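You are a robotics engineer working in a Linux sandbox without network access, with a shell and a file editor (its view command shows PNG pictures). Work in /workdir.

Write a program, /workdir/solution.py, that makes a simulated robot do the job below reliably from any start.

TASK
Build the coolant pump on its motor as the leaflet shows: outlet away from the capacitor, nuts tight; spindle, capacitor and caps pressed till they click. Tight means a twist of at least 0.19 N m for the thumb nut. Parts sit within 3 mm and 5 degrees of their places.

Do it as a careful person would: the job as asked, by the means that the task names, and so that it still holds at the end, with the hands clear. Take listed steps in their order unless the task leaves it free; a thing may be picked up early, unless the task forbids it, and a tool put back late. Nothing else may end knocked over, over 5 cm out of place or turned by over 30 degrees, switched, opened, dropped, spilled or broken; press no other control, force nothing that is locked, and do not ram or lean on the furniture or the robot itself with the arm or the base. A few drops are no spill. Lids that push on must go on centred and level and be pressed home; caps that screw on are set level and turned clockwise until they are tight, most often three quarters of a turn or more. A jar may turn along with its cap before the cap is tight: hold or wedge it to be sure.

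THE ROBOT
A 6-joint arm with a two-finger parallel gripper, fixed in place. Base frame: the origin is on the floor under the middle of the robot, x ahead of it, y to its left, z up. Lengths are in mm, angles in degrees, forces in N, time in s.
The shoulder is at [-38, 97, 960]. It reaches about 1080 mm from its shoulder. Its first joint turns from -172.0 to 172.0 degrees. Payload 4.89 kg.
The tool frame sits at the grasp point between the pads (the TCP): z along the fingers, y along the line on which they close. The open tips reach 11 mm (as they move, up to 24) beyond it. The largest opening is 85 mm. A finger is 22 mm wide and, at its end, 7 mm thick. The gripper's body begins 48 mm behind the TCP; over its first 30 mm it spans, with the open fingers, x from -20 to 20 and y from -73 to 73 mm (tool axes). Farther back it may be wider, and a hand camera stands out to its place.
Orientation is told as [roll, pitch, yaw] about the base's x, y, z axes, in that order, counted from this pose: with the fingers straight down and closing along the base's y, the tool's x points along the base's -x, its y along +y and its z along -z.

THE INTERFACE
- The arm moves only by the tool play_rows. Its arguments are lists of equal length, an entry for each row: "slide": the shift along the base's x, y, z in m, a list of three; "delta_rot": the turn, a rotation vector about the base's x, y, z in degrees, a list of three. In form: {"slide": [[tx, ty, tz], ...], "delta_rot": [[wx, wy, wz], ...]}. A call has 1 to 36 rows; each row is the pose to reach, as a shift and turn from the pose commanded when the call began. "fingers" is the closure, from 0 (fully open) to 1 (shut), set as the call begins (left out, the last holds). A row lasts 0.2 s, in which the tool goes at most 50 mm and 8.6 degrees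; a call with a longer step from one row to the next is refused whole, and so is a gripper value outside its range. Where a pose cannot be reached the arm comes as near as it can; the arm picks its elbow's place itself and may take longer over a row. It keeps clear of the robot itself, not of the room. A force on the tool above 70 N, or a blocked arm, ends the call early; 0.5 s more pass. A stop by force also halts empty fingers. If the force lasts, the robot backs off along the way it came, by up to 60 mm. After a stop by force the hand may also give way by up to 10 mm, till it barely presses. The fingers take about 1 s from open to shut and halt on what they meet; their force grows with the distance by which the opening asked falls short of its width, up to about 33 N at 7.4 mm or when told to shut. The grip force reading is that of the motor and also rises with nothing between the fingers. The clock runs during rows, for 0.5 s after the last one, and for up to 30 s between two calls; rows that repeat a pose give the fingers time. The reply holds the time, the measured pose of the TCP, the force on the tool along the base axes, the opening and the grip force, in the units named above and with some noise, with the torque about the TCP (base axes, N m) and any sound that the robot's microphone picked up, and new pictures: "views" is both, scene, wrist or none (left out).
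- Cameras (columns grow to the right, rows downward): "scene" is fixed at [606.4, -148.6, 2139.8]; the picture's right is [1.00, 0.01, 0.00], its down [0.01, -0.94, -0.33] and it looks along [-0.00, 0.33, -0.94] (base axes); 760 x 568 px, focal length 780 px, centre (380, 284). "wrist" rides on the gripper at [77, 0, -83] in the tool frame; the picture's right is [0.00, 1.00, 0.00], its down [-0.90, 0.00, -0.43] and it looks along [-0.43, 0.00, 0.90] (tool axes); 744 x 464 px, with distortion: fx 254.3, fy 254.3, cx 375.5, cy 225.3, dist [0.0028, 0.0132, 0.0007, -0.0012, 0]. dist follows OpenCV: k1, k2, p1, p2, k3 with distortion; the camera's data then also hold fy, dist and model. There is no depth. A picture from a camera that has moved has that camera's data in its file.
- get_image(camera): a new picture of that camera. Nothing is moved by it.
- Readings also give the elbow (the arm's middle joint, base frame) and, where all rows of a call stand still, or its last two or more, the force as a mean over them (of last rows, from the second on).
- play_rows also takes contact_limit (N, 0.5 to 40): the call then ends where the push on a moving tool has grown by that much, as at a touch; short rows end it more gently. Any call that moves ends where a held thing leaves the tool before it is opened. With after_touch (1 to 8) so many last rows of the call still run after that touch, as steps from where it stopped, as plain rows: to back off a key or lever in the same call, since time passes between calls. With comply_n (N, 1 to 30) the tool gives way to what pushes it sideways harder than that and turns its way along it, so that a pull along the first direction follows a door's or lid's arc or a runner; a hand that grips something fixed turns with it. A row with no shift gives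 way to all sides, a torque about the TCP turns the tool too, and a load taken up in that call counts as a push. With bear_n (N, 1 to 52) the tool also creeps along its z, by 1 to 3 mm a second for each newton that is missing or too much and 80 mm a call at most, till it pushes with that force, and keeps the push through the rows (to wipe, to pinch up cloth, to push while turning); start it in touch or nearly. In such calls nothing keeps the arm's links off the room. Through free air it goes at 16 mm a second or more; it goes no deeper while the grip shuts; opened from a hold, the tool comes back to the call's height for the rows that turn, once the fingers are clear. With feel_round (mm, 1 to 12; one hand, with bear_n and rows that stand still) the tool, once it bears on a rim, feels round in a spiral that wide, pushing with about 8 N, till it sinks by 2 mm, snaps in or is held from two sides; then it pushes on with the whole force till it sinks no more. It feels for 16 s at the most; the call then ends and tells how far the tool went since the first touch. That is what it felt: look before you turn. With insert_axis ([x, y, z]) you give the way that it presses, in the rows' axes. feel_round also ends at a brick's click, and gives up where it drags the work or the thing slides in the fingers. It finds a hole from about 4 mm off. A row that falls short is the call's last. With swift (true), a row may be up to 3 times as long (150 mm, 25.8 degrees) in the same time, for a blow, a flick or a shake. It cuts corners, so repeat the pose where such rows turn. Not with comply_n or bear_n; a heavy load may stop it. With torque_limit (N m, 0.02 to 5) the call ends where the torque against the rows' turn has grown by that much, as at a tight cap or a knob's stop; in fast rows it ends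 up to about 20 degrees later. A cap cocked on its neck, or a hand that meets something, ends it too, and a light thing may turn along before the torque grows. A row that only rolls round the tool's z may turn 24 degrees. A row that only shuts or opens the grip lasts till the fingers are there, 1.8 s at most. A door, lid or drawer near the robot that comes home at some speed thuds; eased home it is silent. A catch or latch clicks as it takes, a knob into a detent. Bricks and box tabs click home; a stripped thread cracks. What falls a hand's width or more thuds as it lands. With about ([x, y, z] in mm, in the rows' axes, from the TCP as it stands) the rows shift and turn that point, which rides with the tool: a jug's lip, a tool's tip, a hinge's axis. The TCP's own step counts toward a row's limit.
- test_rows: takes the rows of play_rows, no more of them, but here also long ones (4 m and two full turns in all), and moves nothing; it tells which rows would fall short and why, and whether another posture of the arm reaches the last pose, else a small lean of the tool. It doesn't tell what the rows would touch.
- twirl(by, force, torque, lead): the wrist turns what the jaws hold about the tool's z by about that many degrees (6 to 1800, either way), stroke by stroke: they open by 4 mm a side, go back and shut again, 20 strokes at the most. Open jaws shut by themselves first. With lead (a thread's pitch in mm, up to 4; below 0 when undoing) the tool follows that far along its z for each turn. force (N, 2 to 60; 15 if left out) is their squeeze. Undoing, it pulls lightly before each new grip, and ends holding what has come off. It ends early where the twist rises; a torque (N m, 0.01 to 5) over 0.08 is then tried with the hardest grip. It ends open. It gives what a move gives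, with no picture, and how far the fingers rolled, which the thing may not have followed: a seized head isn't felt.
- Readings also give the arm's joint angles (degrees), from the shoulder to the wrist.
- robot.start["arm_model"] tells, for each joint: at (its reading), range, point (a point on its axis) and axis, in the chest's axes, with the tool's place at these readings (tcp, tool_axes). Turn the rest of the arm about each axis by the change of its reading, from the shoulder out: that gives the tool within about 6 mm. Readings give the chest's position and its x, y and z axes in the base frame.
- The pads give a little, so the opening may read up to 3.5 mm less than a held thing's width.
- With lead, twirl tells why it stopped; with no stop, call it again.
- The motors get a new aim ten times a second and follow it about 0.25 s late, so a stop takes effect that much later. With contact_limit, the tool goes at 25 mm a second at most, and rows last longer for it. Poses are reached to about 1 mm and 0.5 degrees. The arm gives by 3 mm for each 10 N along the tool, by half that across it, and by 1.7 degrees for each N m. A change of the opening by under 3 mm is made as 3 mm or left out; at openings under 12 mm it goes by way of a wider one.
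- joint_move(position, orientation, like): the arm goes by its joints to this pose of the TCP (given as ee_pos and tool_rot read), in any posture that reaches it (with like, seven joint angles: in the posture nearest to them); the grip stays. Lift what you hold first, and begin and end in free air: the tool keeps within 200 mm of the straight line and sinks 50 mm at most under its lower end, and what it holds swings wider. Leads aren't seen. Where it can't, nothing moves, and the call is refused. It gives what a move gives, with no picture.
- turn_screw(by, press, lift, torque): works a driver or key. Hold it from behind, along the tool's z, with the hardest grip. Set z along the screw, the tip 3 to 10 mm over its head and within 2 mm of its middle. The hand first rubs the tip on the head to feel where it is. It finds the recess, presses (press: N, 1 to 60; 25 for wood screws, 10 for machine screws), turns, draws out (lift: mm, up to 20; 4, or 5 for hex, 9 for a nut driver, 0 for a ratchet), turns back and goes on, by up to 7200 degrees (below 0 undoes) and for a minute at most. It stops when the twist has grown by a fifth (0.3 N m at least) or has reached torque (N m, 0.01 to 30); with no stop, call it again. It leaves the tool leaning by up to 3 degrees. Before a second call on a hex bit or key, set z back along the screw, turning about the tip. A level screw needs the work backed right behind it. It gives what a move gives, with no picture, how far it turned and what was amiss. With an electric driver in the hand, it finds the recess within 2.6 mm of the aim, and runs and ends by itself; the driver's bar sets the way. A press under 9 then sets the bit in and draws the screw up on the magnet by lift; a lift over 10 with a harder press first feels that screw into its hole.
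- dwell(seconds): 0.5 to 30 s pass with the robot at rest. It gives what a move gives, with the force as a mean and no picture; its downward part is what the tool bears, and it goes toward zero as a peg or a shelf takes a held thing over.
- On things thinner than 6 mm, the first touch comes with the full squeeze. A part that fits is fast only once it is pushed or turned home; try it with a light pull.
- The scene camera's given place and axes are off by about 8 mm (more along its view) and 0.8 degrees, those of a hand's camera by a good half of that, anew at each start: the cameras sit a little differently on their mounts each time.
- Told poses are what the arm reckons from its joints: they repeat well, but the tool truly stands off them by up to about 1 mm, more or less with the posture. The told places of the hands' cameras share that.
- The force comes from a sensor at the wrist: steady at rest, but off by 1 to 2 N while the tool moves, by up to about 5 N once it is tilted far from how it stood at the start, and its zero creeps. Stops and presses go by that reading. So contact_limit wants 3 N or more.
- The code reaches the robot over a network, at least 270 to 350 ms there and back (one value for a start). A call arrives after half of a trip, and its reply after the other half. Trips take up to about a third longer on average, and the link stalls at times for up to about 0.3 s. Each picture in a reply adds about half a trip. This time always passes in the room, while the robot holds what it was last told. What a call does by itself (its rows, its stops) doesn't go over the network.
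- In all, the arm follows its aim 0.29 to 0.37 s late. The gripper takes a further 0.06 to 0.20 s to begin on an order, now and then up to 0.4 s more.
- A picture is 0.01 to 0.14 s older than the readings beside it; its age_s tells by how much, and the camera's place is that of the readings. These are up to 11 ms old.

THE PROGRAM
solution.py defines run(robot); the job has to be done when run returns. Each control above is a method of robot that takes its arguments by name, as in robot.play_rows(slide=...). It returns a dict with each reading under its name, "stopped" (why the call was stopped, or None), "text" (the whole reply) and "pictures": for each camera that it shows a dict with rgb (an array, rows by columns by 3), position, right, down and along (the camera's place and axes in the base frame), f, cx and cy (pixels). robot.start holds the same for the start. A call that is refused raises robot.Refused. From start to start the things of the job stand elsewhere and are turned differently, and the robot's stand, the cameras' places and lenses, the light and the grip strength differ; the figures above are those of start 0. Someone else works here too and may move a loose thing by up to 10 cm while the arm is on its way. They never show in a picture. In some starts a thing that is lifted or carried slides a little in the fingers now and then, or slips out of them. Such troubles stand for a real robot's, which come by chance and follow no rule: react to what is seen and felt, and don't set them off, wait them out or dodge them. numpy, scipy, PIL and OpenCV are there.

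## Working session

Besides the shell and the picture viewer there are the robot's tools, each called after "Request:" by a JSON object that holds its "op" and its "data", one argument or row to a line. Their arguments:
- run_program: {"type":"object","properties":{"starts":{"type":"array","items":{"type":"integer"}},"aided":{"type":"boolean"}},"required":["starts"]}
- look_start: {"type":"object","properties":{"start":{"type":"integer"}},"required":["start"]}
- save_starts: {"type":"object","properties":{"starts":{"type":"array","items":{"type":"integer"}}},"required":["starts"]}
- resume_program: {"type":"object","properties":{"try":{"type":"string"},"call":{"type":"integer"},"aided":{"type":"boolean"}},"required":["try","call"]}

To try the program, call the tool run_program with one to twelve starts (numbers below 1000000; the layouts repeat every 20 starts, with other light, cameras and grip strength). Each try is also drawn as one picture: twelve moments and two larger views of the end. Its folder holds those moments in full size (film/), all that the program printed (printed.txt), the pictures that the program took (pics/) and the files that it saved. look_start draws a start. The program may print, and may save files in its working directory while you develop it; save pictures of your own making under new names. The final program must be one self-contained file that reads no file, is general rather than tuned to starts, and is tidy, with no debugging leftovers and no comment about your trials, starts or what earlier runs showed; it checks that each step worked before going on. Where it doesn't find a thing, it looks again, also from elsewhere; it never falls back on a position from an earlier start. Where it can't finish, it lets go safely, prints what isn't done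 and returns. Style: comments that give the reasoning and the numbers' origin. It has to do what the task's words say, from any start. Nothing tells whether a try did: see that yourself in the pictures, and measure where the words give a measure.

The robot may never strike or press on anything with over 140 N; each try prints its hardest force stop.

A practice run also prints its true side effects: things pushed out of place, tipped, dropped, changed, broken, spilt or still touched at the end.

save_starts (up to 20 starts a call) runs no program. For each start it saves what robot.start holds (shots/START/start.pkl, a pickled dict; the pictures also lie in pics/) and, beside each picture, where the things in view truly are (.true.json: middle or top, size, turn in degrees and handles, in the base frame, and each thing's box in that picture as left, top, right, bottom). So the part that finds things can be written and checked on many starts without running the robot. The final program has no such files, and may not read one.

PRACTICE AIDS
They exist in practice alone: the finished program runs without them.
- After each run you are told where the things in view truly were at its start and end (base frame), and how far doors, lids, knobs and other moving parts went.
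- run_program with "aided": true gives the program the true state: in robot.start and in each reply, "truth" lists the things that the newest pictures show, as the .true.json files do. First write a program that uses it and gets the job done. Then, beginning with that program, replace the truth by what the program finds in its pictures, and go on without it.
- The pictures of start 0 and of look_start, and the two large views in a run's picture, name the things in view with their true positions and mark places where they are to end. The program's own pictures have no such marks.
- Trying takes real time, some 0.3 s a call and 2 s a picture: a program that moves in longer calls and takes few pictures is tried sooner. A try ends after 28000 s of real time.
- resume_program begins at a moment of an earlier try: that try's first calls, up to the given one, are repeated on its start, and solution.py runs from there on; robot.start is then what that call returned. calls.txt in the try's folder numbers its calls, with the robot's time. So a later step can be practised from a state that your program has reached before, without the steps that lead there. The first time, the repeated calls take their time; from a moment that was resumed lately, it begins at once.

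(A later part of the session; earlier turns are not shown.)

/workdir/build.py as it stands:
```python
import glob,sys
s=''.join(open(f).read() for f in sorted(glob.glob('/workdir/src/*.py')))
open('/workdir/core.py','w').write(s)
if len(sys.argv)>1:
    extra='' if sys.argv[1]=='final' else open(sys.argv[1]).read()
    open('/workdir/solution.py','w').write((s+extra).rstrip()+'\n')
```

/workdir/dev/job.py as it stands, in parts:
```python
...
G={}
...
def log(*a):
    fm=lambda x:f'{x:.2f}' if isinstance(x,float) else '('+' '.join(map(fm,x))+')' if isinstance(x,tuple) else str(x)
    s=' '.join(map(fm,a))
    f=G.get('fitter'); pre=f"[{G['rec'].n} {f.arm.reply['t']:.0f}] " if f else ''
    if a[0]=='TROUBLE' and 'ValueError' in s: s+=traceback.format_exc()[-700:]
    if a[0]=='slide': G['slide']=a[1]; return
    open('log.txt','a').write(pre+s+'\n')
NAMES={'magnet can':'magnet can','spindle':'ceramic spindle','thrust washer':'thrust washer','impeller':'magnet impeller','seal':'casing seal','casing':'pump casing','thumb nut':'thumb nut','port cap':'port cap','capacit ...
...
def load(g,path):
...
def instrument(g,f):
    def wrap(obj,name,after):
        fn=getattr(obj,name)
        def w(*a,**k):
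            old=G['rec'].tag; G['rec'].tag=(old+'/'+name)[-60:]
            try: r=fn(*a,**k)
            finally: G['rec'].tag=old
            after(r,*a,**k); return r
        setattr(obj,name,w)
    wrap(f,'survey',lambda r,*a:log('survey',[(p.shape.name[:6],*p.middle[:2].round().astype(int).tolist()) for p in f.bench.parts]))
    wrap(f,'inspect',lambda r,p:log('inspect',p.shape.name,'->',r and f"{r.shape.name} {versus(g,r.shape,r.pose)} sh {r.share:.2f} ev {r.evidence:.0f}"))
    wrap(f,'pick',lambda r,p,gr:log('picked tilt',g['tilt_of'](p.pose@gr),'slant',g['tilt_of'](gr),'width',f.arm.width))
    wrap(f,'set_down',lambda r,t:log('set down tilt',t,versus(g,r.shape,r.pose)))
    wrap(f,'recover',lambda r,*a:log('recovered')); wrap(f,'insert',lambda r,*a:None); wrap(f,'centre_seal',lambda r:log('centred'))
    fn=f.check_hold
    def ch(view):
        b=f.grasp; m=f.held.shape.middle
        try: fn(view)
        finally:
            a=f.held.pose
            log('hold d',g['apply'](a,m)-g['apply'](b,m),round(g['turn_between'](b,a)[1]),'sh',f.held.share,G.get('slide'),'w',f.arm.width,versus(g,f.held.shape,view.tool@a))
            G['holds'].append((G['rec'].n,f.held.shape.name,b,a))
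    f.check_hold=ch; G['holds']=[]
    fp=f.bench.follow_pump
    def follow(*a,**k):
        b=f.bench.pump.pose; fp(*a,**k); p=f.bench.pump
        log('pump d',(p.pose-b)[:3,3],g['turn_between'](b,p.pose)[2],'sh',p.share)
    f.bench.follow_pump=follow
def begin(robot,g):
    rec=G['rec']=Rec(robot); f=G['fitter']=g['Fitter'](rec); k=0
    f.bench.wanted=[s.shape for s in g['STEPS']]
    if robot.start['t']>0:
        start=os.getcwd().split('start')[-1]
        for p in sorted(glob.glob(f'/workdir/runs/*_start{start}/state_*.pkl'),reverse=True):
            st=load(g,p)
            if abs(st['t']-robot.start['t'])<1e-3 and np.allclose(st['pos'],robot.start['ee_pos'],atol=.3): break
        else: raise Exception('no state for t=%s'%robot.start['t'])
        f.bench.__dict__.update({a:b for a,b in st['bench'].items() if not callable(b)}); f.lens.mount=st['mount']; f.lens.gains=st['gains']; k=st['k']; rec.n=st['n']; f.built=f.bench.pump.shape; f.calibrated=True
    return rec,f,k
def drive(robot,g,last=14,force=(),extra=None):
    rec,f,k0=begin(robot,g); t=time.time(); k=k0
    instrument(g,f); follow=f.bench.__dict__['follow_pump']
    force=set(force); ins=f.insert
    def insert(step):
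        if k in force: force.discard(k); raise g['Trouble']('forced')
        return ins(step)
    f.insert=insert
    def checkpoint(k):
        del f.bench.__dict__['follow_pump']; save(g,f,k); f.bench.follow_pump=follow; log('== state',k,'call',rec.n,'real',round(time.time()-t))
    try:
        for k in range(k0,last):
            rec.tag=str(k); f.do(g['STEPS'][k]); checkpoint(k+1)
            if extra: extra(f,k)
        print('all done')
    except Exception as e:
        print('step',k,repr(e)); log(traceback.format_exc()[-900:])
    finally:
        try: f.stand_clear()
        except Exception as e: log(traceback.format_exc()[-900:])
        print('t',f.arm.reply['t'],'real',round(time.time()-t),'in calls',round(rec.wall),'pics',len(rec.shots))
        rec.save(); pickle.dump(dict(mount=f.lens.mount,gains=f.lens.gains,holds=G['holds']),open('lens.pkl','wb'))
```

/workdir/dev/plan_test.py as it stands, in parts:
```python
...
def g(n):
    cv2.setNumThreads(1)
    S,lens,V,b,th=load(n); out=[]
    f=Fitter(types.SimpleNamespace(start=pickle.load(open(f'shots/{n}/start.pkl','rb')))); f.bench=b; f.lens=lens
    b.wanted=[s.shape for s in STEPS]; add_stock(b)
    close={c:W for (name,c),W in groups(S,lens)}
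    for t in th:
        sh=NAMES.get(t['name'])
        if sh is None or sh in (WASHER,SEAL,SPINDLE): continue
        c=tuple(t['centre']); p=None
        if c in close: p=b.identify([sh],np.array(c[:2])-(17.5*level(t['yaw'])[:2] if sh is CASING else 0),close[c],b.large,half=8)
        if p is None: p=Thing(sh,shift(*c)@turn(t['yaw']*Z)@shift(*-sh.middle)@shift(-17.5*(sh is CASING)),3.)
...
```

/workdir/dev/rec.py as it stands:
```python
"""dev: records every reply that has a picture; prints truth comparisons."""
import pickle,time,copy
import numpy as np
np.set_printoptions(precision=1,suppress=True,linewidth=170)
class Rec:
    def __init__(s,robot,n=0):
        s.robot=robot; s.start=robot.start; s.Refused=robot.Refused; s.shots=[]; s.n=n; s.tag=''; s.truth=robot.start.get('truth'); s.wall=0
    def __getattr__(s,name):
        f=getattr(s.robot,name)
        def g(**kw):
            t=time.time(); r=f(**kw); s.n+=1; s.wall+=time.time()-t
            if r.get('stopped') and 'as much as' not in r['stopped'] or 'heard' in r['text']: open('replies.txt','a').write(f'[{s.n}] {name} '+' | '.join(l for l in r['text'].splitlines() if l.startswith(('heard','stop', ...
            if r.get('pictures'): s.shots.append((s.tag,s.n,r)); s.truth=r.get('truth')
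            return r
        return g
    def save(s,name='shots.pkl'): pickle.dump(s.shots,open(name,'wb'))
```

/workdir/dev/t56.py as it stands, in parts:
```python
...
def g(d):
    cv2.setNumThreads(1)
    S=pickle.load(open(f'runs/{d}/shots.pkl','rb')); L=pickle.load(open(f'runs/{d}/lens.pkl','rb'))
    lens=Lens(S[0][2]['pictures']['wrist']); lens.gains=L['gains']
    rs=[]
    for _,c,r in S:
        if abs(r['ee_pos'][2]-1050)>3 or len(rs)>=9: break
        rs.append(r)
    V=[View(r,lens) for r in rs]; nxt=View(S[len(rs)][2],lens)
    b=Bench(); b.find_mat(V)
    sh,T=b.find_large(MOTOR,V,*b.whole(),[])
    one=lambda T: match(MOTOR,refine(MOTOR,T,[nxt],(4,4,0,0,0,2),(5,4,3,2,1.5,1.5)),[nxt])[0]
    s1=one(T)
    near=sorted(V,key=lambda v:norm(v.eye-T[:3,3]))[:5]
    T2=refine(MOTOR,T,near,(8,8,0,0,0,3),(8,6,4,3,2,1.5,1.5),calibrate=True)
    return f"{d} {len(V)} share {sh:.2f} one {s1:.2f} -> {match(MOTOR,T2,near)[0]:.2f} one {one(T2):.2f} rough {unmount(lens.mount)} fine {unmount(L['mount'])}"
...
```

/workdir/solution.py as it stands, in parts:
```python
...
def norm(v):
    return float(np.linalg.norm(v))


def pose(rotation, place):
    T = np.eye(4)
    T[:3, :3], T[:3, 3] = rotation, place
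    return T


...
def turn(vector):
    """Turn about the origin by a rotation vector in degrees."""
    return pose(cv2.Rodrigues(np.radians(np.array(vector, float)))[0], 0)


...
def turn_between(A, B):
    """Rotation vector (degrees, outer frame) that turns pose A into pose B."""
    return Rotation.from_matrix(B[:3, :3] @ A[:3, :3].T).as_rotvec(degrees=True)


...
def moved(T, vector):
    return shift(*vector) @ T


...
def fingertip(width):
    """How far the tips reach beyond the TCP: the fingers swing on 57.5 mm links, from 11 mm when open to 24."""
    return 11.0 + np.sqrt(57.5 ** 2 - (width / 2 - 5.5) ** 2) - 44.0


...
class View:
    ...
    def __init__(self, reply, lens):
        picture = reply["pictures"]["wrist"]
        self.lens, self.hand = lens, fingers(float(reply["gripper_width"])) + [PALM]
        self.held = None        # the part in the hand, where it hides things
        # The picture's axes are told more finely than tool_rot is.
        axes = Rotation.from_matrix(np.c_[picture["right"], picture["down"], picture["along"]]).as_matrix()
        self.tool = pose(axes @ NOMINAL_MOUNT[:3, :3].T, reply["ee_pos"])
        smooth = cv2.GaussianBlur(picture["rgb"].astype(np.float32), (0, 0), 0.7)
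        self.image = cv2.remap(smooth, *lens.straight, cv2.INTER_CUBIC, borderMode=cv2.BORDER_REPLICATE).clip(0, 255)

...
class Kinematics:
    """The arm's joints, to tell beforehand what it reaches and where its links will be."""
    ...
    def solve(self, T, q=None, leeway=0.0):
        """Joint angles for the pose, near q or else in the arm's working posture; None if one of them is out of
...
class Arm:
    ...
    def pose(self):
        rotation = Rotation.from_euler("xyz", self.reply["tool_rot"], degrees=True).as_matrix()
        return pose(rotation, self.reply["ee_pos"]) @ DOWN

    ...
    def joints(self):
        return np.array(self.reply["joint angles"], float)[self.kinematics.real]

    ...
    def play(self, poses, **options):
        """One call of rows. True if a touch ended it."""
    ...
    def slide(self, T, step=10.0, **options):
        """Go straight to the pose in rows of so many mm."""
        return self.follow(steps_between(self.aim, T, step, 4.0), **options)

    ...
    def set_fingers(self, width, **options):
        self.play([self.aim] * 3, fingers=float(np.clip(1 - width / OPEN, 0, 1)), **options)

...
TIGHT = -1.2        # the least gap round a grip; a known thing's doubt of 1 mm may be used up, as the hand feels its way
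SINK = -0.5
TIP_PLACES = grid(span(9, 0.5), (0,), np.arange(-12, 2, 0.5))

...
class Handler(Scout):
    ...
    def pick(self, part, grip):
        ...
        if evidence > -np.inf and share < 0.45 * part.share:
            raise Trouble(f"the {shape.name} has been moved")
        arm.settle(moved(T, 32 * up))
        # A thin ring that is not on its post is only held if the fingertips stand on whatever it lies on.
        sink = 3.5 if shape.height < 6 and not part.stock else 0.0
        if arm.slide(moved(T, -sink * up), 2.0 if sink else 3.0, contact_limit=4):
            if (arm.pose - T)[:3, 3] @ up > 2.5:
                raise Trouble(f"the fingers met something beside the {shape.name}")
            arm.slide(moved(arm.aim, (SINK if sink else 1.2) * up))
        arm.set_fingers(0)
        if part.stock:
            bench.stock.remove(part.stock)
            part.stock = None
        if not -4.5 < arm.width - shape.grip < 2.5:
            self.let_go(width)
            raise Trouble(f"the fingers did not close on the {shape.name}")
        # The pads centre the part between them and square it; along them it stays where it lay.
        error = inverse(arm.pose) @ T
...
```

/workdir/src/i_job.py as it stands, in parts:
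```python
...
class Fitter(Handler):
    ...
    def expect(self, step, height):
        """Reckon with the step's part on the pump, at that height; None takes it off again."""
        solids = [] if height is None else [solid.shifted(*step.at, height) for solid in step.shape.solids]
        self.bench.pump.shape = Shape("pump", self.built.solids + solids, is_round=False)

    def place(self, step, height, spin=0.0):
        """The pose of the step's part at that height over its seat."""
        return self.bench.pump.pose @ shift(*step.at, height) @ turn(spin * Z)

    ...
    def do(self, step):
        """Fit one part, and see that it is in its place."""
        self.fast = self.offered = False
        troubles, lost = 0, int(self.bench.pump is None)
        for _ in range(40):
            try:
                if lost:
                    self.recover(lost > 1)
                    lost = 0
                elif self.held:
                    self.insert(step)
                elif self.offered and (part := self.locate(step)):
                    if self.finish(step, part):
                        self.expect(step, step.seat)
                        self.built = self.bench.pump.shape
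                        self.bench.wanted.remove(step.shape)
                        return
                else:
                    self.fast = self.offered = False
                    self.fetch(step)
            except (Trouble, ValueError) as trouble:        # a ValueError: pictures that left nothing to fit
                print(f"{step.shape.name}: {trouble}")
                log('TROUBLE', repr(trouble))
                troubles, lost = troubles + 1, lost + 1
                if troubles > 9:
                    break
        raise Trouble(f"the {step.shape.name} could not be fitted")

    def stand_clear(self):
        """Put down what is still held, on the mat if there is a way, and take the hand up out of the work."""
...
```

```bash
cd /workdir; cat > /tmp/e2.py <<'E'
import sys; sys.path.insert(0,'/workdir')
from dev.ed import *
B,A,S,H,J=('src/%s.py'%n for n in ('e_bench','f_arm','g_scout','h_handler','i_job'))
sub(H,"SINK = -0.5\n","")
sub(H,"            arm.slide(moved(arm.aim, (SINK if sink else 1.2) * up))\n","            arm.slide(moved(arm.aim, (fingertip(shape.grip) - fingertip(width) - 0.3) * up))     # closing tips advance\n")
sub('dev/job.py',"def drive(robot,g,last=14,force=(),extra=None):","def drive(robot,g,last=14,force=(),extra=None,drops={},skip=()):")
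sub('dev/job.py',"""    def checkpoint(k):""","""    play=f.arm.play; drops=dict(drops); rng=np.random.default_rng(int(os.getcwd().split('start')[-1])); picked=[None]
    def dplay(poses,**o):
        if not f.held: picked[0]=f.arm.aim[:3,3]
        if f.held and k in drops and 'fingers' not in o:
            mode,u=drops[k]; st=g['STEPS'][k]; goal=f.place(st,st.entry)[:3,3]
            for j,P in enumerate(poses):
                foot=(P@f.held.pose)[:3,3]; d=np.hypot(*(foot-goal)[:2]); a=P[:3,3]-picked[0]
                if {'rise':a[2]>10+110*u,'carry':np.hypot(*a[:2])>u*d+20,'near':d<25+70*u,'hover':d<5 and foot[2]-goal[2]<8+40*u}[mode]:
                    del drops[k]; log('DROP',mode,foot,'from goal',foot-goal)
                    if j: play(poses[:j])
                    try: play((poses[j:]+poses[-1:]*3)[:3],fingers=1-min(f.arm.width+10,85)/85)
                    except g['Trouble']: pass
                    f.arm.play=play
                    try: f.arm.set_fingers(f.arm.width); 
                    finally: f.arm.play=dplay
                    raise g['Trouble']('the part slipped out of the fingers')
        return play(poses,**o)
    f.arm.play=dplay
    def checkpoint(k):""")
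sub('dev/job.py',"""            rec.tag=str(k); f.do(g['STEPS'][k]); checkpoint(k+1)
""","""            if k in skip: continue
            rec.tag=str(k)
            try: f.do(g['STEPS'][k])
            except g['Trouble']:
                if not skip: raise
                print('step',k,'FAILED'); log('FAILED',k); f.stand_clear(); f.expect(g['STEPS'][k],None)
                if k in (0,1,6): break
            checkpoint(k+1)
""")
sub('dev/job.py',"""    wrap(f,'recover',lambda r,*a:log('recovered'))""","""    wrap(f,'recover',lambda r,*a:log('recovered',[(t['name'][-8:],*t['centre'],t['tilt']) for t in G['rec'].seen.values() if t['name']==NAMES[g['STEPS'][G['k']].shape.name]]))""")
sub('dev/job.py',"            rec.tag=str(k)\n","            rec.tag=str(k); G['k']=k\n")
sub('dev/rec.py',"s.truth=r.get('truth')\n            return r","s.truth=r.get('truth'); s.note()\n            return r")
sub('dev/rec.py',"    def save(s","""    def note(s):
        s.past=(getattr(s,'past',[])+[s.truth or []])[-9:]
        s.seen={(t['name'],*[round(x/6) for x in t['centre']]):t for tr in s.past for t in tr}
    def save(s""")
E
python3 /tmp/e2.py
cat > dev/d_drop.py <<'E'


import sys; sys.path.insert(0,'/workdir')
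from dev.job import *
def run(robot):
    n=int(os.getcwd().split('start')[-1]); rng=np.random.default_rng(n)
    modes=('rise','near','carry','hover')
    drive(robot,globals(),drops={k:(modes[(n+i)%4],rng.random()) for i,k in enumerate((0,1,2,3,5,6,7,11,13))},skip=(8,9,10,12))
E
sed -i 's/if troubles > 9:/if troubles > 3:/' src/i_job.py; python3 build.py dev/d_drop.py;  sed -i 's/if troubles > 3:/if troubles > 9:/' src/i_job.py; python3 build.py; python3 -m pyflakes solution.py 2>/dev/null | grep -v "may be undefined\|unable to detect" | head
```

```text
(no output)
```

Request:
{"op": "run_program", "data": {
  "starts": [56,49,53,57,58,59,47,48,54,60,62,63],
  "aided": true
}}

```text
start 56: the program ran to its end; ended at 7 s after 4 calls; force stops 0; side effects: none; picture: runs/029_start56/film.png
truly, at the start (base frame, mm): pump motor middle [518.0, 500.0, 816.0], turned 25.0 degrees; magnet can middle [375.0, 858.0, 760.0], turned -92.0 degrees; thrust washer middle [362.0, 598.0, 761.0], turned -52.0 degrees; magnet impeller middle [281.0, 588.0, 758.0], turned -179.0 degrees; thrust washer middle [325.0, 646.0, 761.0], turned -52.0 degrees; casing seal middle [403.0, 764.0, 762.0], turned -52.0 degrees; pump casing middle [871.0, 191.0, 777.0], turned -141.0 degrees; ceramic spindle middle [409.0, 635.0, 782.0], turned -52.0 degrees; thumb nut middle [675.0, 431.0, 747.0], turned 150.0 degrees; thumb nut middle [607.0, 296.0, 757.0], turned 32.0 degrees; thumb nut middle [653.0, 165.0, 747.0], turned -126.0 degrees; thumb nut middle [699.0, 244.0, 757.0], turned 11.0 degrees; port cap middle [755.0, 366.0, 758.0], turned -160.0 degrees; port cap middle [725.0, 552.0, 748.0], turned 54.0 degrees; motor capacitor middle [371.0, 459.0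, 752.0], turned -111.0 degrees; parts board middle [735.0, 311.0, 748.0], turned -45.0 degrees
truly, at the end (base frame, mm): pump motor middle [518.0, 500.0, 816.0], turned 25.0 degrees; magnet can middle [375.0, 858.0, 760.0], turned -92.0 degrees; thrust washer middle [362.0, 598.0, 761.0], turned -52.0 degrees; magnet impeller middle [281.0, 588.0, 758.0], turned -179.0 degrees; thrust washer middle [325.0, 646.0, 761.0], turned -52.0 degrees; casing seal middle [403.0, 764.0, 762.0], turned -52.0 degrees; pump casing middle [871.0, 191.0, 777.0], turned -141.0 degrees; ceramic spindle middle [409.0, 635.0, 782.0], turned -52.0 degrees; thumb nut middle [675.0, 431.0, 747.0], turned 150.0 degrees; thumb nut middle [607.0, 296.0, 757.0], turned 32.0 degrees; thumb nut middle [653.0, 165.0, 747.0], turned -126.0 degrees; thumb nut middle [699.0, 244.0, 757.0], turned 11.0 degrees; port cap middle [755.0, 366.0, 758.0], turned -160.0 degrees; port cap middle [725.0, 552.0, 748.0], turned 54.0 degrees; motor capacitor middle [371.0, 459.0, 752.0], turned -111.0 degrees; parts board middle [735.0, 311.0, 748.0], turned -45.0 degrees
step 0 TypeError("unsupported operand type(s) for +: 'function' and 'list'")
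t 6.4 real 4 in calls 4 pics 1

start 49: the program ran to its end; ended at 8 s after 4 calls; force stops 0; side effects: none; picture: runs/029_start49/film.png
truly, at the start (base frame, mm): pump motor middle [532.0, 573.0, 816.0], turned 44.0 degrees; magnet can middle [479.0, 706.0, 763.0], turned -52.0 degrees; thrust washer middle [303.0, 563.0, 761.0], turned -40.0 degrees; magnet impeller middle [212.0, 698.0, 768.0], turned -121.0 degrees; thrust washer middle [257.0, 602.0, 761.0], turned -40.0 degrees; casing seal middle [311.0, 734.0, 762.0], turned -40.0 degrees; pump casing middle [734.0, 396.0, 787.0], turned -53.0 degrees; ceramic spindle middle [342.0, 608.0, 782.0], turned -40.0 degrees; thumb nut middle [495.0, 381.0, 747.0], turned -17.0 degrees; thumb nut middle [847.0, 309.0, 757.0], turned 78.0 degrees; thumb nut middle [707.0, 284.0, 757.0], turned -174.0 degrees; thumb nut middle [398.0, 510.0, 747.0], turned 172.0 degrees; port cap middle [722.0, 157.0, 753.0], turned 165.0 degrees; port cap middle [517.0, 318.0, 748.0], turned 84.0 degrees; motor capacitor middle [272.0, 829.0, 752.0], turned 31.0 degrees; parts board middle [737.0, 320.0, 748.0], turned -42.0 degrees
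truly, at the end (base frame, mm): pump motor middle [532.0, 573.0, 816.0], turned 44.0 degrees; magnet can middle [479.0, 706.0, 763.0], turned -52.0 degrees; thrust washer middle [303.0, 563.0, 761.0], turned -40.0 degrees; magnet impeller middle [212.0, 698.0, 768.0], turned -121.0 degrees; thrust washer middle [257.0, 602.0, 761.0], turned -40.0 degrees; casing seal middle [311.0, 734.0, 762.0], turned -40.0 degrees; pump casing middle [734.0, 396.0, 787.0], turned -53.0 degrees; ceramic spindle middle [342.0, 608.0, 782.0], turned -40.0 degrees; thumb nut middle [495.0, 381.0, 747.0], turned -17.0 degrees; thumb nut middle [847.0, 309.0, 757.0], turned 78.0 degrees; thumb nut middle [707.0, 284.0, 757.0], turned -174.0 degrees; thumb nut middle [398.0, 510.0, 747.0], turned 172.0 degrees; port cap middle [722.0, 157.0, 753.0], turned 165.0 degrees; port cap middle [517.0, 318.0, 748.0], turned 84.0 degrees; motor capacitor middle [272.0, 829.0, 752.0], turned 31.0 degrees; parts board middle [737.0, 320.0, 748.0], turned -42.0 degrees
step 0 TypeError("unsupported operand type(s) for +: 'function' and 'list'")
t 7.3 real 5 in calls 5 pics 1

start 53: the program ran to its end; ended at 9 s after 4 calls; force stops 0; side effects: none; picture: runs/029_start53/film.png
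truly, at the start (base frame, mm): pump motor middle [496.0, 341.0, 816.0], turned -50.0 degrees; magnet can middle [478.0, 554.0, 760.0], turned 117.0 degrees; thrust washer middle [280.0, 482.0, 761.0], turned -54.0 degrees; magnet impeller middle [395.0, 437.0, 758.0], turned 32.0 degrees; thrust washer middle [244.0, 530.0, 761.0], turned -54.0 degrees; casing seal middle [327.0, 646.0, 762.0], turned -54.0 degrees; pump casing middle [704.0, -50.0, 781.0], turned -36.0 degrees; ceramic spindle middle [328.0, 517.0, 782.0], turned -54.0 degrees; thumb nut middle [720.0, 56.0, 757.0], turned 13.0 degrees; thumb nut middle [412.0, 180.0, 747.0], turned -82.0 degrees; thumb nut middle [308.0, 297.0, 747.0], turned -166.0 degrees; thumb nut middle [496.0, 172.0, 747.0], turned 139.0 degrees; port cap middle [751.0, 98.0, 758.0], turned 47.0 degrees; port cap middle [626.0, 188.0, 758.0], turned -63.0 degrees; motor capacitor middle [378.0, 610.0, 762.0], turned 24.0 degrees; parts board middle [305.0, 574.0, 761.0], turned -54.0 degrees
truly, at the end (base frame, mm): pump motor middle [496.0, 341.0, 816.0], turned -50.0 degrees; magnet can middle [478.0, 554.0, 760.0], turned 117.0 degrees; thrust washer middle [280.0, 482.0, 761.0], turned -54.0 degrees; magnet impeller middle [395.0, 437.0, 758.0], turned 32.0 degrees; thrust washer middle [244.0, 530.0, 761.0], turned -54.0 degrees; casing seal middle [327.0, 646.0, 762.0], turned -54.0 degrees; pump casing middle [704.0, -50.0, 781.0], turned -36.0 degrees; ceramic spindle middle [328.0, 517.0, 782.0], turned -54.0 degrees; thumb nut middle [720.0, 56.0, 757.0], turned 13.0 degrees; thumb nut middle [412.0, 180.0, 747.0], turned -82.0 degrees; thumb nut middle [308.0, 297.0, 747.0], turned -166.0 degrees; thumb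 nut middle [496.0, 172.0, 747.0], turned 139.0 degrees; port cap middle [751.0, 98.0, 758.0], turned 47.0 degrees; port cap middle [626.0, 188.0, 758.0], turned -63.0 degrees; motor capacitor middle [378.0, 610.0, 762.0], turned 24.0 degrees; parts board middle [305.0, 574.0, 761.0], turned -54.0 degrees
step 0 TypeError("unsupported operand type(s) for +: 'function' and 'list'")
t 8.4 real 4 in calls 4 pics 1

start 57: the program ran to its end; ended at 7 s after 4 calls; force stops 0; side effects: none; picture: runs/029_start57/film.png
truly, at the start (base frame, mm): pump motor middle [472.0, 365.0, 816.0], turned 131.0 degrees; magnet can middle [381.0, 672.0, 760.0], turned 174.0 degrees; thrust washer middle [228.0, 479.0, 761.0], turned -67.0 degrees; magnet impeller middle [534.0, 483.0, 758.0], turned 87.0 degrees; thrust washer middle [204.0, 534.0, 761.0], turned -67.0 degrees; casing seal middle [311.0, 628.0, 762.0], turned -67.0 degrees; pump casing middle [682.0, 318.0, 787.0], turned 130.0 degrees; ceramic spindle middle [283.0, 502.0, 782.0], turned -67.0 degrees; thumb nut middle [314.0, 355.0, 747.0], turned 126.0 degrees; thumb nut middle [716.0, 141.0, 757.0], turned 19.0 degrees; thumb nut middle [626.0, -22.0, 747.0], turned -169.0 degrees; thumb nut middle [481.0, 130.0, 747.0], turned 53.0 degrees; port cap middle [664.0, 193.0, 758.0], turned 151.0 degrees; port cap middle [412.0, 194.0, 748.0], turned -170.0 degrees; motor capacitor middle [457.0, 499.0, 753.0], turned -38.0 degrees; parts board middle [665.0, 170.0, 748.0], turned -45.0 degrees
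truly, at the end (base frame, mm): pump motor middle [472.0, 365.0, 816.0], turned 131.0 degrees; magnet can middle [381.0, 672.0, 760.0], turned 174.0 degrees; thrust washer middle [228.0, 479.0, 761.0], turned -67.0 degrees; magnet impeller middle [534.0, 483.0, 758.0], turned 87.0 degrees; thrust washer middle [204.0, 534.0, 761.0], turned -67.0 degrees; casing seal middle [311.0, 628.0, 762.0], turned -67.0 degrees; pump casing middle [682.0, 318.0, 787.0], turned 130.0 degrees; ceramic spindle middle [283.0, 502.0, 782.0], turned -67.0 degrees; thumb nut middle [314.0, 355.0, 747.0], turned 126.0 degrees; thumb nut middle [716.0, 141.0, 757.0], turned 19.0 degrees; thumb nut middle [626.0, -22.0, 747.0], turned -169.0 degrees; thumb nut middle [481.0, 130.0, 747.0], turned 53.0 degrees; port cap middle [664.0, 193.0, 758.0], turned 151.0 degrees; port cap middle [412.0, 194.0, 748.0], turned -170.0 degrees; motor capacitor middle [457.0, 499.0, 753.0], turned -38.0 degrees; parts board middle [665.0, 170.0, 748.0], turned -45.0 degrees
step 0 TypeError("unsupported operand type(s) for +: 'function' and 'list'")
t 7.1 real 4 in calls 4 pics 1

start 58: the program ran to its end; ended at 9 s after 4 calls; force stops 0; side effects: none; picture: runs/029_start58/film.png
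truly, at the start (base frame, mm): pump motor middle [497.0, 340.0, 816.0], turned 16.0 degrees; magnet can middle [546.0, 538.0, 760.0], turned -46.0 degrees; thrust washer middle [350.0, 488.0, 761.0], turned -54.0 degrees; magnet impeller middle [346.0, 770.0, 758.0], turned -134.0 degrees; thrust washer middle [315.0, 537.0, 761.0], turned -54.0 degrees; casing seal middle [398.0, 653.0, 762.0], turned -54.0 degrees; pump casing middle [856.0, 234.0, 787.0], turned 6.0 degrees; ceramic spindle middle [399.0, 524.0, 782.0], turned -54.0 degrees; thumb nut middle [595.0, 605.0, 747.0], turned 28.0 degrees; thumb nut middle [694.0, 497.0, 747.0], turned -104.0 degrees; thumb nut middle [568.0, 196.0, 747.0], turned -91.0 degrees; thumb nut middle [669.0, 447.0, 747.0], turned -19.0 degrees; port cap middle [763.0, 436.0, 748.0], turned 29.0 degrees; port cap middle [781.0, 133.0, 758.0], turned 72.0 degrees; motor capacitor middle [454.0, 516.0, 762.0], turned -38.0 degrees; parts board middle [376.0, 581.0, 761.0], turned -54.0 degrees
truly, at the end (base frame, mm): pump motor middle [497.0, 340.0, 816.0], turned 16.0 degrees; magnet can middle [546.0, 538.0, 760.0], turned -46.0 degrees; thrust washer middle [350.0, 488.0, 761.0], turned -54.0 degrees; magnet impeller middle [346.0, 770.0, 758.0], turned -134.0 degrees; thrust washer middle [315.0, 537.0, 761.0], turned -54.0 degrees; casing seal middle [398.0, 653.0, 762.0], turned -54.0 degrees; pump casing middle [856.0, 234.0, 787.0], turned 6.0 degrees; ceramic spindle middle [399.0, 524.0, 782.0], turned -54.0 degrees; thumb nut middle [595.0, 605.0, 747.0], turned 28.0 degrees; thumb nut middle [694.0, 497.0, 747.0], turned -104.0 degrees; thumb nut middle [568.0, 196.0, 747.0], turned -91.0 degrees; thumb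 nut middle [669.0, 447.0, 747.0], turned -19.0 degrees; port cap middle [763.0, 436.0, 748.0], turned 29.0 degrees; port cap middle [781.0, 133.0, 758.0], turned 72.0 degrees; motor capacitor middle [454.0, 516.0, 762.0], turned -38.0 degrees; parts board middle [376.0, 581.0, 761.0], turned -54.0 degrees
step 0 TypeError("unsupported operand type(s) for +: 'function' and 'list'")
t 9.1 real 5 in calls 5 pics 1

start 59: the program ran to its end; ended at 7 s after 4 calls; force stops 0; side effects: none; picture: runs/029_start59/film.png
truly, at the start (base frame, mm): pump motor middle [393.0, 379.0, 816.0], turned -49.0 degrees; magnet can middle [185.0, 419.0, 760.0], turned -23.0 degrees; thrust washer middle [227.0, 474.0, 761.0], turned -43.0 degrees; magnet impeller middle [100.0, 475.0, 758.0], turned -35.0 degrees; thrust washer middle [183.0, 515.0, 761.0], turned -43.0 degrees; casing seal middle [242.0, 644.0, 762.0], turned -43.0 degrees; pump casing middle [600.0, 274.0, 787.0], turned 50.0 degrees; ceramic spindle middle [268.0, 518.0, 782.0], turned -43.0 degrees; thumb nut middle [239.0, 356.0, 747.0], turned 114.0 degrees; thumb nut middle [457.0, 159.0, 757.0], turned 54.0 degrees; thumb nut middle [319.0, 196.0, 747.0], turned -172.0 degrees; thumb nut middle [262.0, 302.0, 747.0], turned -75.0 degrees; port cap middle [428.0, 225.0, 748.0], turned -69.0 degrees; port cap middle [749.0, 67.0, 748.0], turned 61.0 degrees; motor capacitor middle [102.0, 653.0, 753.0], turned 12.0 degrees; parts board middle [594.0, 170.0, 748.0], turned -45.0 degrees
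truly, at the end (base frame, mm): pump motor middle [393.0, 379.0, 816.0], turned -49.0 degrees; magnet can middle [185.0, 419.0, 760.0], turned -23.0 degrees; thrust washer middle [227.0, 474.0, 761.0], turned -43.0 degrees; magnet impeller middle [100.0, 475.0, 758.0], turned -35.0 degrees; thrust washer middle [183.0, 515.0, 761.0], turned -43.0 degrees; casing seal middle [242.0, 644.0, 762.0], turned -43.0 degrees; pump casing middle [600.0, 274.0, 787.0], turned 50.0 degrees; ceramic spindle middle [268.0, 518.0, 782.0], turned -43.0 degrees; thumb nut middle [239.0, 356.0, 747.0], turned 114.0 degrees; thumb nut middle [457.0, 159.0, 757.0], turned 54.0 degrees; thumb nut middle [319.0, 196.0, 747.0], turned -172.0 degrees; thumb nut middle [262.0, 302.0, 747.0], turned -75.0 degrees; port cap middle [428.0, 225.0, 748.0], turned -69.0 degrees; port cap middle [749.0, 67.0, 748.0], turned 61.0 degrees; motor capacitor middle [102.0, 653.0, 753.0], turned 12.0 degrees; parts board middle [594.0, 170.0, 748.0], turned -45.0 degrees
step 0 TypeError("unsupported operand type(s) for +: 'function' and 'list'")
t 6.7 real 4 in calls 4 pics 1

start 47: the program ran to its end; ended at 10 s after 4 calls; force stops 0; side effects: none; picture: runs/029_start47/film.png
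truly, at the start (base frame, mm): pump motor middle [524.0, 559.0, 816.0], turned -46.0 degrees; magnet can middle [222.0, 686.0, 770.0], turned 123.0 degrees; thrust washer middle [327.0, 609.0, 761.0], turned -49.0 degrees; magnet impeller middle [647.0, 617.0, 758.0], turned -18.0 degrees; thrust washer middle [287.0, 654.0, 761.0], turned -49.0 degrees; casing seal middle [360.0, 777.0, 762.0], turned -49.0 degrees; pump casing middle [722.0, 464.0, 787.0], turned -127.0 degrees; ceramic spindle middle [372.0, 648.0, 782.0], turned -49.0 degrees; thumb nut middle [869.0, 264.0, 747.0], turned 108.0 degrees; thumb nut middle [385.0, 529.0, 747.0], turned 136.0 degrees; thumb nut middle [690.0, 316.0, 757.0], turned 82.0 degrees; thumb nut middle [364.0, 442.0, 747.0], turned -42.0 degrees; port cap middle [440.0, 382.0, 748.0], turned -86.0 degrees; port cap middle [520.0, 361.0, 748.0], turned 48.0 degrees; motor capacitor middle [193.0, 763.0, 752.0], turned -166.0 degrees; parts board middle [344.0, 703.0, 761.0], turned -49.0 degrees
truly, at the end (base frame, mm): pump motor middle [524.0, 559.0, 816.0], turned -46.0 degrees; magnet can middle [222.0, 686.0, 770.0], turned 123.0 degrees; thrust washer middle [327.0, 609.0, 761.0], turned -49.0 degrees; magnet impeller middle [647.0, 617.0, 758.0], turned -18.0 degrees; thrust washer middle [287.0, 654.0, 761.0], turned -49.0 degrees; casing seal middle [360.0, 777.0, 762.0], turned -49.0 degrees; pump casing middle [722.0, 464.0, 787.0], turned -127.0 degrees; ceramic spindle middle [372.0, 648.0, 782.0], turned -49.0 degrees; thumb nut middle [869.0, 264.0, 747.0], turned 108.0 degrees; thumb nut middle [385.0, 529.0, 747.0], turned 136.0 degrees; thumb nut middle [690.0, 316.0, 757.0], turned 82.0 degrees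; thumb nut middle [364.0, 442.0, 747.0], turned -42.0 degrees; port cap middle [440.0, 382.0, 748.0], turned -86.0 degrees; port cap middle [520.0, 361.0, 748.0], turned 48.0 degrees; motor capacitor middle [193.0, 763.0, 752.0], turned -166.0 degrees; parts board middle [344.0, 703.0, 761.0], turned -49.0 degrees
step 0 TypeError("unsupported operand type(s) for +: 'function' and 'list'")
t 9.5 real 5 in calls 5 pics 1

start 48: the program ran to its end; ended at 7 s after 4 calls; force stops 0; side effects: none; picture: runs/029_start48/film.png
truly, at the start (base frame, mm): pump motor middle [560.0, 452.0, 816.0], turned 47.0 degrees; magnet can middle [311.0, 376.0, 760.0], turned -78.0 degrees; thrust washer middle [354.0, 487.0, 761.0], turned -42.0 degrees; magnet impeller middle [214.0, 545.0, 758.0], turned -93.0 degrees; thrust washer middle [310.0, 528.0, 761.0], turned -42.0 degrees; casing seal middle [368.0, 658.0, 762.0], turned -42.0 degrees; pump casing middle [806.0, 56.0, 783.0], turned -125.0 degrees; ceramic spindle middle [395.0, 532.0, 782.0], turned -42.0 degrees; thumb nut middle [654.0, 362.0, 747.0], turned 34.0 degrees; thumb nut middle [527.0, 279.0, 747.0], turned -30.0 degrees; thumb nut middle [806.0, 396.0, 747.0], turned 161.0 degrees; thumb nut middle [765.0, 180.0, 757.0], turned 85.0 degrees; port cap middle [700.0, -4.0, 754.0], turned 36.0 degrees; port cap middle [389.0, 275.0, 748.0], turned 110.0 degrees; motor capacitor middle [531.0, 591.0, 752.0], turned -57.0 degrees; parts board middle [710.0, 156.0, 748.0], turned -48.0 degrees
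truly, at the end (base frame, mm): pump motor middle [560.0, 452.0, 816.0], turned 47.0 degrees; magnet can middle [311.0, 376.0, 760.0], turned -78.0 degrees; thrust washer middle [354.0, 487.0, 761.0], turned -42.0 degrees; magnet impeller middle [214.0, 545.0, 758.0], turned -93.0 degrees; thrust washer middle [310.0, 528.0, 761.0], turned -42.0 degrees; casing seal middle [368.0, 658.0, 762.0], turned -42.0 degrees; pump casing middle [806.0, 56.0, 783.0], turned -125.0 degrees; ceramic spindle middle [395.0, 532.0, 782.0], turned -42.0 degrees; thumb nut middle [654.0, 362.0, 747.0], turned 34.0 degrees; thumb nut middle [527.0, 279.0, 747.0], turned -30.0 degrees; thumb nut middle [806.0, 396.0, 747.0], turned 161.0 degrees; thumb nut middle [765.0, 180.0, 757.0], turned 85.0 degrees; port cap middle [700.0, -4.0, 754.0], turned 36.0 degrees; port cap middle [389.0, 275.0, 748.0], turned 110.0 degrees; motor capacitor middle [531.0, 591.0, 752.0], turned -57.0 degrees; parts board middle [710.0, 156.0, 748.0], turned -48.0 degrees
step 0 TypeError("unsupported operand type(s) for +: 'function' and 'list'")
t 6.8 real 4 in calls 4 pics 1

start 54: the program ran to its end; ended at 8 s after 4 calls; force stops 0; side effects: none; picture: runs/029_start54/film.png
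truly, at the start (base frame, mm): pump motor middle [397.0, 348.0, 816.0], turned -180.0 degrees; magnet can middle [118.0, 382.0, 760.0], turned -3.0 degrees; thrust washer middle [168.0, 424.0, 761.0], turned -41.0 degrees; magnet impeller middle [299.0, 619.0, 758.0], turned -30.0 degrees; thrust washer middle [123.0, 463.0, 761.0], turned -41.0 degrees; casing seal middle [177.0, 595.0, 762.0], turned -41.0 degrees; pump casing middle [681.0, 136.0, 787.0], turned -158.0 degrees; ceramic spindle middle [207.0, 469.0, 782.0], turned -41.0 degrees; thumb nut middle [506.0, 44.0, 747.0], turned -90.0 degrees; thumb nut middle [298.0, 221.0, 747.0], turned 80.0 degrees; thumb nut middle [578.0, 10.0, 751.0], turned -74.0 degrees; thumb nut middle [413.0, 129.0, 747.0], turned 82.0 degrees; port cap middle [511.0, 244.0, 754.0], turned 119.0 degrees; port cap middle [645.0, 338.0, 753.0], turned -125.0 degrees; motor capacitor middle [58.0, 569.0, 758.0], turned 139.0 degrees; parts board middle [614.0, 174.0, 748.0], turned -52.0 degrees
truly, at the end (base frame, mm): pump motor middle [397.0, 348.0, 816.0], turned -180.0 degrees; magnet can middle [118.0, 382.0, 760.0], turned -3.0 degrees; thrust washer middle [168.0, 424.0, 761.0], turned -41.0 degrees; magnet impeller middle [299.0, 619.0, 758.0], turned -30.0 degrees; thrust washer middle [123.0, 463.0, 761.0], turned -41.0 degrees; casing seal middle [177.0, 595.0, 762.0], turned -41.0 degrees; pump casing middle [681.0, 136.0, 787.0], turned -158.0 degrees; ceramic spindle middle [207.0, 469.0, 782.0], turned -41.0 degrees; thumb nut middle [506.0, 44.0, 747.0], turned -90.0 degrees; thumb nut middle [298.0, 221.0, 747.0], turned 80.0 degrees; thumb nut middle [578.0, 10.0, 751.0], turned -74.0 degrees; thumb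 nut middle [413.0, 129.0, 747.0], turned 82.0 degrees; port cap middle [511.0, 244.0, 754.0], turned 119.0 degrees; port cap middle [645.0, 338.0, 753.0], turned -125.0 degrees; motor capacitor middle [58.0, 569.0, 758.0], turned 139.0 degrees; parts board middle [614.0, 174.0, 748.0], turned -52.0 degrees
step 0 TypeError("unsupported operand type(s) for +: 'function' and 'list'")
t 7.3 real 5 in calls 5 pics 1

start 60: the program ran to its end; ended at 9 s after 4 calls; force stops 0; side effects: none; picture: runs/029_start60/film.png
truly, at the start (base frame, mm): pump motor middle [582.0, 394.0, 816.0], turned -45.0 degrees; magnet can middle [450.0, 734.0, 760.0], turned -134.0 degrees; thrust washer middle [371.0, 475.0, 761.0], turned -38.0 degrees; magnet impeller middle [521.0, 524.0, 758.0], turned -145.0 degrees; thrust washer middle [323.0, 512.0, 761.0], turned -38.0 degrees; casing seal middle [371.0, 646.0, 762.0], turned -38.0 degrees; pump casing middle [927.0, 164.0, 787.0], turned 47.0 degrees; ceramic spindle middle [407.0, 522.0, 782.0], turned -38.0 degrees; thumb nut middle [804.0, 344.0, 752.0], turned -142.0 degrees; thumb nut middle [453.0, 264.0, 747.0], turned -2.0 degrees; thumb nut middle [694.0, 33.0, 747.0], turned -13.0 degrees; thumb nut middle [734.0, 430.0, 747.0], turned 30.0 degrees; port cap middle [818.0, 49.0, 754.0], turned -108.0 degrees; port cap middle [605.0, 236.0, 748.0], turned -39.0 degrees; motor capacitor middle [193.0, 552.0, 752.0], turned -81.0 degrees
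truly, at the end (base frame, mm): pump motor middle [582.0, 394.0, 816.0], turned -45.0 degrees; magnet can middle [450.0, 734.0, 760.0], turned -134.0 degrees; thrust washer middle [371.0, 475.0, 761.0], turned -38.0 degrees; magnet impeller middle [521.0, 524.0, 758.0], turned -145.0 degrees; thrust washer middle [323.0, 512.0, 761.0], turned -38.0 degrees; casing seal middle [371.0, 646.0, 762.0], turned -38.0 degrees; pump casing middle [927.0, 164.0, 787.0], turned 47.0 degrees; ceramic spindle middle [407.0, 522.0, 782.0], turned -38.0 degrees; thumb nut middle [804.0, 344.0, 752.0], turned -142.0 degrees; thumb nut middle [453.0, 264.0, 747.0], turned -2.0 degrees; thumb nut middle [694.0, 33.0, 747.0], turned -13.0 degrees; thumb nut middle [734.0, 430.0, 747.0], turned 30.0 degrees; port cap middle [818.0, 49.0, 754.0], turned -108.0 degrees; port cap middle [605.0, 236.0, 748.0], turned -39.0 degrees; motor capacitor middle [193.0, 552.0, 752.0], turned -81.0 degrees
step 0 TypeError("unsupported operand type(s) for +: 'function' and 'list'")
t 8.4 real 5 in calls 5 pics 1

start 62: the program ran to its end; ended at 7 s after 4 calls; force stops 0; side effects: none; picture: runs/029_start62/film.png
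truly, at the start (base frame, mm): pump motor middle [330.0, 437.0, 816.0], turned 168.0 degrees; magnet can middle [544.0, 518.0, 760.0], turned 140.0 degrees; thrust washer middle [221.0, 609.0, 761.0], turned -42.0 degrees; magnet impeller middle [432.0, 672.0, 758.0], turned -167.0 degrees; thrust washer middle [176.0, 649.0, 761.0], turned -42.0 degrees; casing seal middle [233.0, 779.0, 762.0], turned -42.0 degrees; pump casing middle [654.0, 335.0, 787.0], turned -61.0 degrees; ceramic spindle middle [261.0, 653.0, 782.0], turned -42.0 degrees; thumb nut middle [598.0, 266.0, 757.0], turned -115.0 degrees; thumb nut middle [535.0, 211.0, 757.0], turned 104.0 degrees; thumb nut middle [659.0, 193.0, 757.0], turned 21.0 degrees; thumb nut middle [452.0, 567.0, 747.0], turned -31.0 degrees; port cap middle [617.0, 154.0, 758.0], turned -141.0 degrees; port cap middle [382.0, 279.0, 748.0], turned -39.0 degrees; motor capacitor middle [100.0, 622.0, 752.0], turned -82.0 degrees; parts board middle [579.0, 246.0, 748.0], turned -57.0 degrees
truly, at the end (base frame, mm): pump motor middle [330.0, 437.0, 816.0], turned 168.0 degrees; magnet can middle [544.0, 518.0, 760.0], turned 140.0 degrees; thrust washer middle [221.0, 609.0, 761.0], turned -42.0 degrees; magnet impeller middle [432.0, 672.0, 758.0], turned -167.0 degrees; thrust washer middle [176.0, 649.0, 761.0], turned -42.0 degrees; casing seal middle [233.0, 779.0, 762.0], turned -42.0 degrees; pump casing middle [654.0, 335.0, 787.0], turned -61.0 degrees; ceramic spindle middle [261.0, 653.0, 782.0], turned -42.0 degrees; thumb nut middle [598.0, 266.0, 757.0], turned -115.0 degrees; thumb nut middle [535.0, 211.0, 757.0], turned 104.0 degrees; thumb nut middle [659.0, 193.0, 757.0], turned 21.0 degrees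; thumb nut middle [452.0, 567.0, 747.0], turned -31.0 degrees; port cap middle [617.0, 154.0, 758.0], turned -141.0 degrees; port cap middle [382.0, 279.0, 748.0], turned -39.0 degrees; motor capacitor middle [100.0, 622.0, 752.0], turned -82.0 degrees; parts board middle [579.0, 246.0, 748.0], turned -57.0 degrees
step 0 TypeError("unsupported operand type(s) for +: 'function' and 'list'")
t 6.5 real 4 in calls 4 pics 1

start 63: the program ran to its end; ended at 8 s after 4 calls; force stops 0; side effects: none; picture: runs/029_start63/film.png
truly, at the start (base frame, mm): pump motor middle [485.0, 357.0, 816.0], turned 50.0 degrees; magnet can middle [216.0, 535.0, 760.0], turned 147.0 degrees; thrust washer middle [324.0, 592.0, 761.0], turned -35.0 degrees; magnet impeller middle [616.0, 566.0, 758.0], turned 103.0 degrees; thrust washer middle [275.0, 627.0, 761.0], turned -35.0 degrees; casing seal middle [317.0, 763.0, 762.0], turned -35.0 degrees; pump casing middle [762.0, 368.0, 787.0], turned -139.0 degrees; ceramic spindle middle [359.0, 641.0, 782.0], turned -35.0 degrees; thumb nut middle [860.0, 344.0, 752.0], turned -137.0 degrees; thumb nut middle [400.0, 457.0, 747.0], turned 166.0 degrees; thumb nut middle [618.0, 173.0, 747.0], turned -3.0 degrees; thumb nut middle [850.0, 225.0, 751.0], turned -125.0 degrees; port cap middle [565.0, 202.0, 748.0], turned -136.0 degrees; port cap middle [614.0, 479.0, 748.0], turned 150.0 degrees; motor capacitor middle [188.0, 662.0, 762.0], turned -172.0 degrees
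truly, at the end (base frame, mm): pump motor middle [485.0, 357.0, 816.0], turned 50.0 degrees; magnet can middle [216.0, 535.0, 760.0], turned 147.0 degrees; thrust washer middle [324.0, 592.0, 761.0], turned -35.0 degrees; magnet impeller middle [616.0, 566.0, 758.0], turned 103.0 degrees; thrust washer middle [275.0, 627.0, 761.0], turned -35.0 degrees; casing seal middle [317.0, 763.0, 762.0], turned -35.0 degrees; pump casing middle [762.0, 368.0, 787.0], turned -139.0 degrees; ceramic spindle middle [359.0, 641.0, 782.0], turned -35.0 degrees; thumb nut middle [860.0, 344.0, 752.0], turned -137.0 degrees; thumb nut middle [400.0, 457.0, 747.0], turned 166.0 degrees; thumb nut middle [618.0, 173.0, 747.0], turned -3.0 degrees; thumb nut middle [850.0, 225.0, 751.0], turned -125.0 degrees; port cap middle [565.0, 202.0, 748.0], turned -136.0 degrees; port cap middle [614.0, 479.0, 748.0], turned 150.0 degrees; motor capacitor middle [188.0, 662.0, 762.0], turned -172.0 degrees
step 0 TypeError("unsupported operand type(s) for +: 'function' and 'list'")
t 8.1 real 4 in calls 4 pics 1
```

```bash
cd /workdir; sed -i "s/s.wall=0$/s.wall=0; s.past=[]; s.seen={}/; s/getattr(s,'past',\[\])/s.past/" dev/rec.py
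cat > dev/mock.py <<'E'
"""smoke test: python3 -m dev.mock RUNDIR [calls]  - plays solution.py against recorded pictures (nearest pose), ideal kinematics"""
import sys,os,pickle,runpy,numpy as np,shutil
sys.path.insert(0,'/workdir'); import core as C
from scipy.spatial.transform import Rotation
d=sys.argv[1]; N=int(sys.argv[2]) if len(sys.argv)>2 else 60; n=int(d.split('start')[-1])
S=[r for _,_,r in pickle.load(open(f'runs/{d}/shots.pkl','rb'))]
def P(r): return C.pose(Rotation.from_euler('xyz',r['tool_rot'],degrees=True).as_matrix(),r['ee_pos'])@C.DOWN
class Done(BaseException): pass
class Robot:
    class Refused(Exception): pass
    def __init__(s):
        s.start=pickle.load(open(f'shots/{n}/start.pkl' if os.path.exists(f'shots/{n}/start.pkl') else f'shots/{n%20}/start.pkl','rb'))
        s.start['pictures']['wrist']={**S[0]['pictures']['wrist']}; s.T=P(s.start); s.k=C.Kinematics(s.start); s.w=85.; s.n=0; s.i=0
    def play_rows(s,slide,delta_rot,views=None,fingers=None,**o):
        s.n+=1
        if s.n>N: raise Done()
        s.T=C.pose(C.turn(delta_rot[-1])[:3,:3]@s.T[:3,:3],s.T[:3,3]+np.array(slide[-1])*1000)
        near=S[min(range(len(S)),key=lambda i:C.norm((P(S[i])-s.T)[:3,3])+2*C.norm(C.turn_between(P(S[i]),s.T))+abs(i-s.i)*.2)]
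        if fingers is not None: s.w=85*(1-fingers) if fingers<1 else s.w-7.4
        q=s.k.solve(s.T,leeway=99); q7=np.zeros(7); q7[s.k.real]=q
        r=dict(near,t=s.n*3.,stopped=None,text='',gripper_width=max(s.w,0),pictures={},ee_pos=s.T[:3,3].tolist(),tool_rot=Rotation.from_matrix((s.T@C.DOWN)[:3,:3]).as_euler('xyz',degrees=True).tolist()); r['joint angles']=q7.tolist()
        if views: s.i=[x is near for x in S].index(True); r.update(pictures=near['pictures'],ee_pos=near['ee_pos'],tool_rot=near['tool_rot'])
        return r
R=Robot(); w=f'/tmp/mock_start{n}'; shutil.rmtree(w,ignore_errors=True); os.makedirs(w); os.chdir(w)
try: runpy.run_path('/workdir/solution.py')['run'](R)
except Done: print('mock done')
if os.path.exists('log.txt'): os.system('cut -c1-200 log.txt | tail -25')
E
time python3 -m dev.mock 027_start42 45
```

```text
[12 36] pump d [-0.2  0.7 -0. ] -0.04 sh 0.57
[18 54] survey [('thrust', 221, 609), ('thrust', 177, 649), ('spindl', 261, 653), ('seal', 233, 779), ('someth', 348, 1092), ('someth', 1038, 449), ('casing', 645, 352), ('magnet', 544, 518), ('impell
[18 54] recovered [('gnet can', 544.0, 518.0, 760.0, 0)]
[22 66] inspect magnet can -> magnet can at [544.6 517.8 759.7] err [ 0.6 -0.2 -0.3] lean 0/0 sh 0.55 ev 329
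[28 84] hold d [-0.2 -0.  -0. ] 0 sh 0.06 0.04 w 58.00 at [544.6 518.4 804.7] err [ 0.6  0.4 44.7] lean 0/0
[28 84] picked tilt -0.00 slant 0.00 width 58.00
[28 84] DROP carry [429.1 479.5 915. ] from goal [115.7  38.6  70.8]
[31 93] TROUBLE Trouble('the part slipped out of the fingers')
[42 126] survey [('thrust', 221, 609), ('thrust', 177, 649), ('spindl', 262, 653), ('seal', 233, 779), ('someth', 348, 1092), ('someth', 1038, 449), ('casing', 645, 352), ('magnet', 544, 518), ('impel
[42 126] recovered [('gnet can', 544.0, 518.0, 760.0, 0)]
[44 132] pump d [ 0.  -0.1 -0. ] 0.16 sh 0.55
[44 132] locate [ 0.4 -0.4 -1. ] 0.82 0.50 0.96
[44 132] == state 1 call 44 real 79
magnet can: the part slipped out of the fingers
mock done
real	1m20.263s
user	1m19.154s
sys	0m2.004s
```

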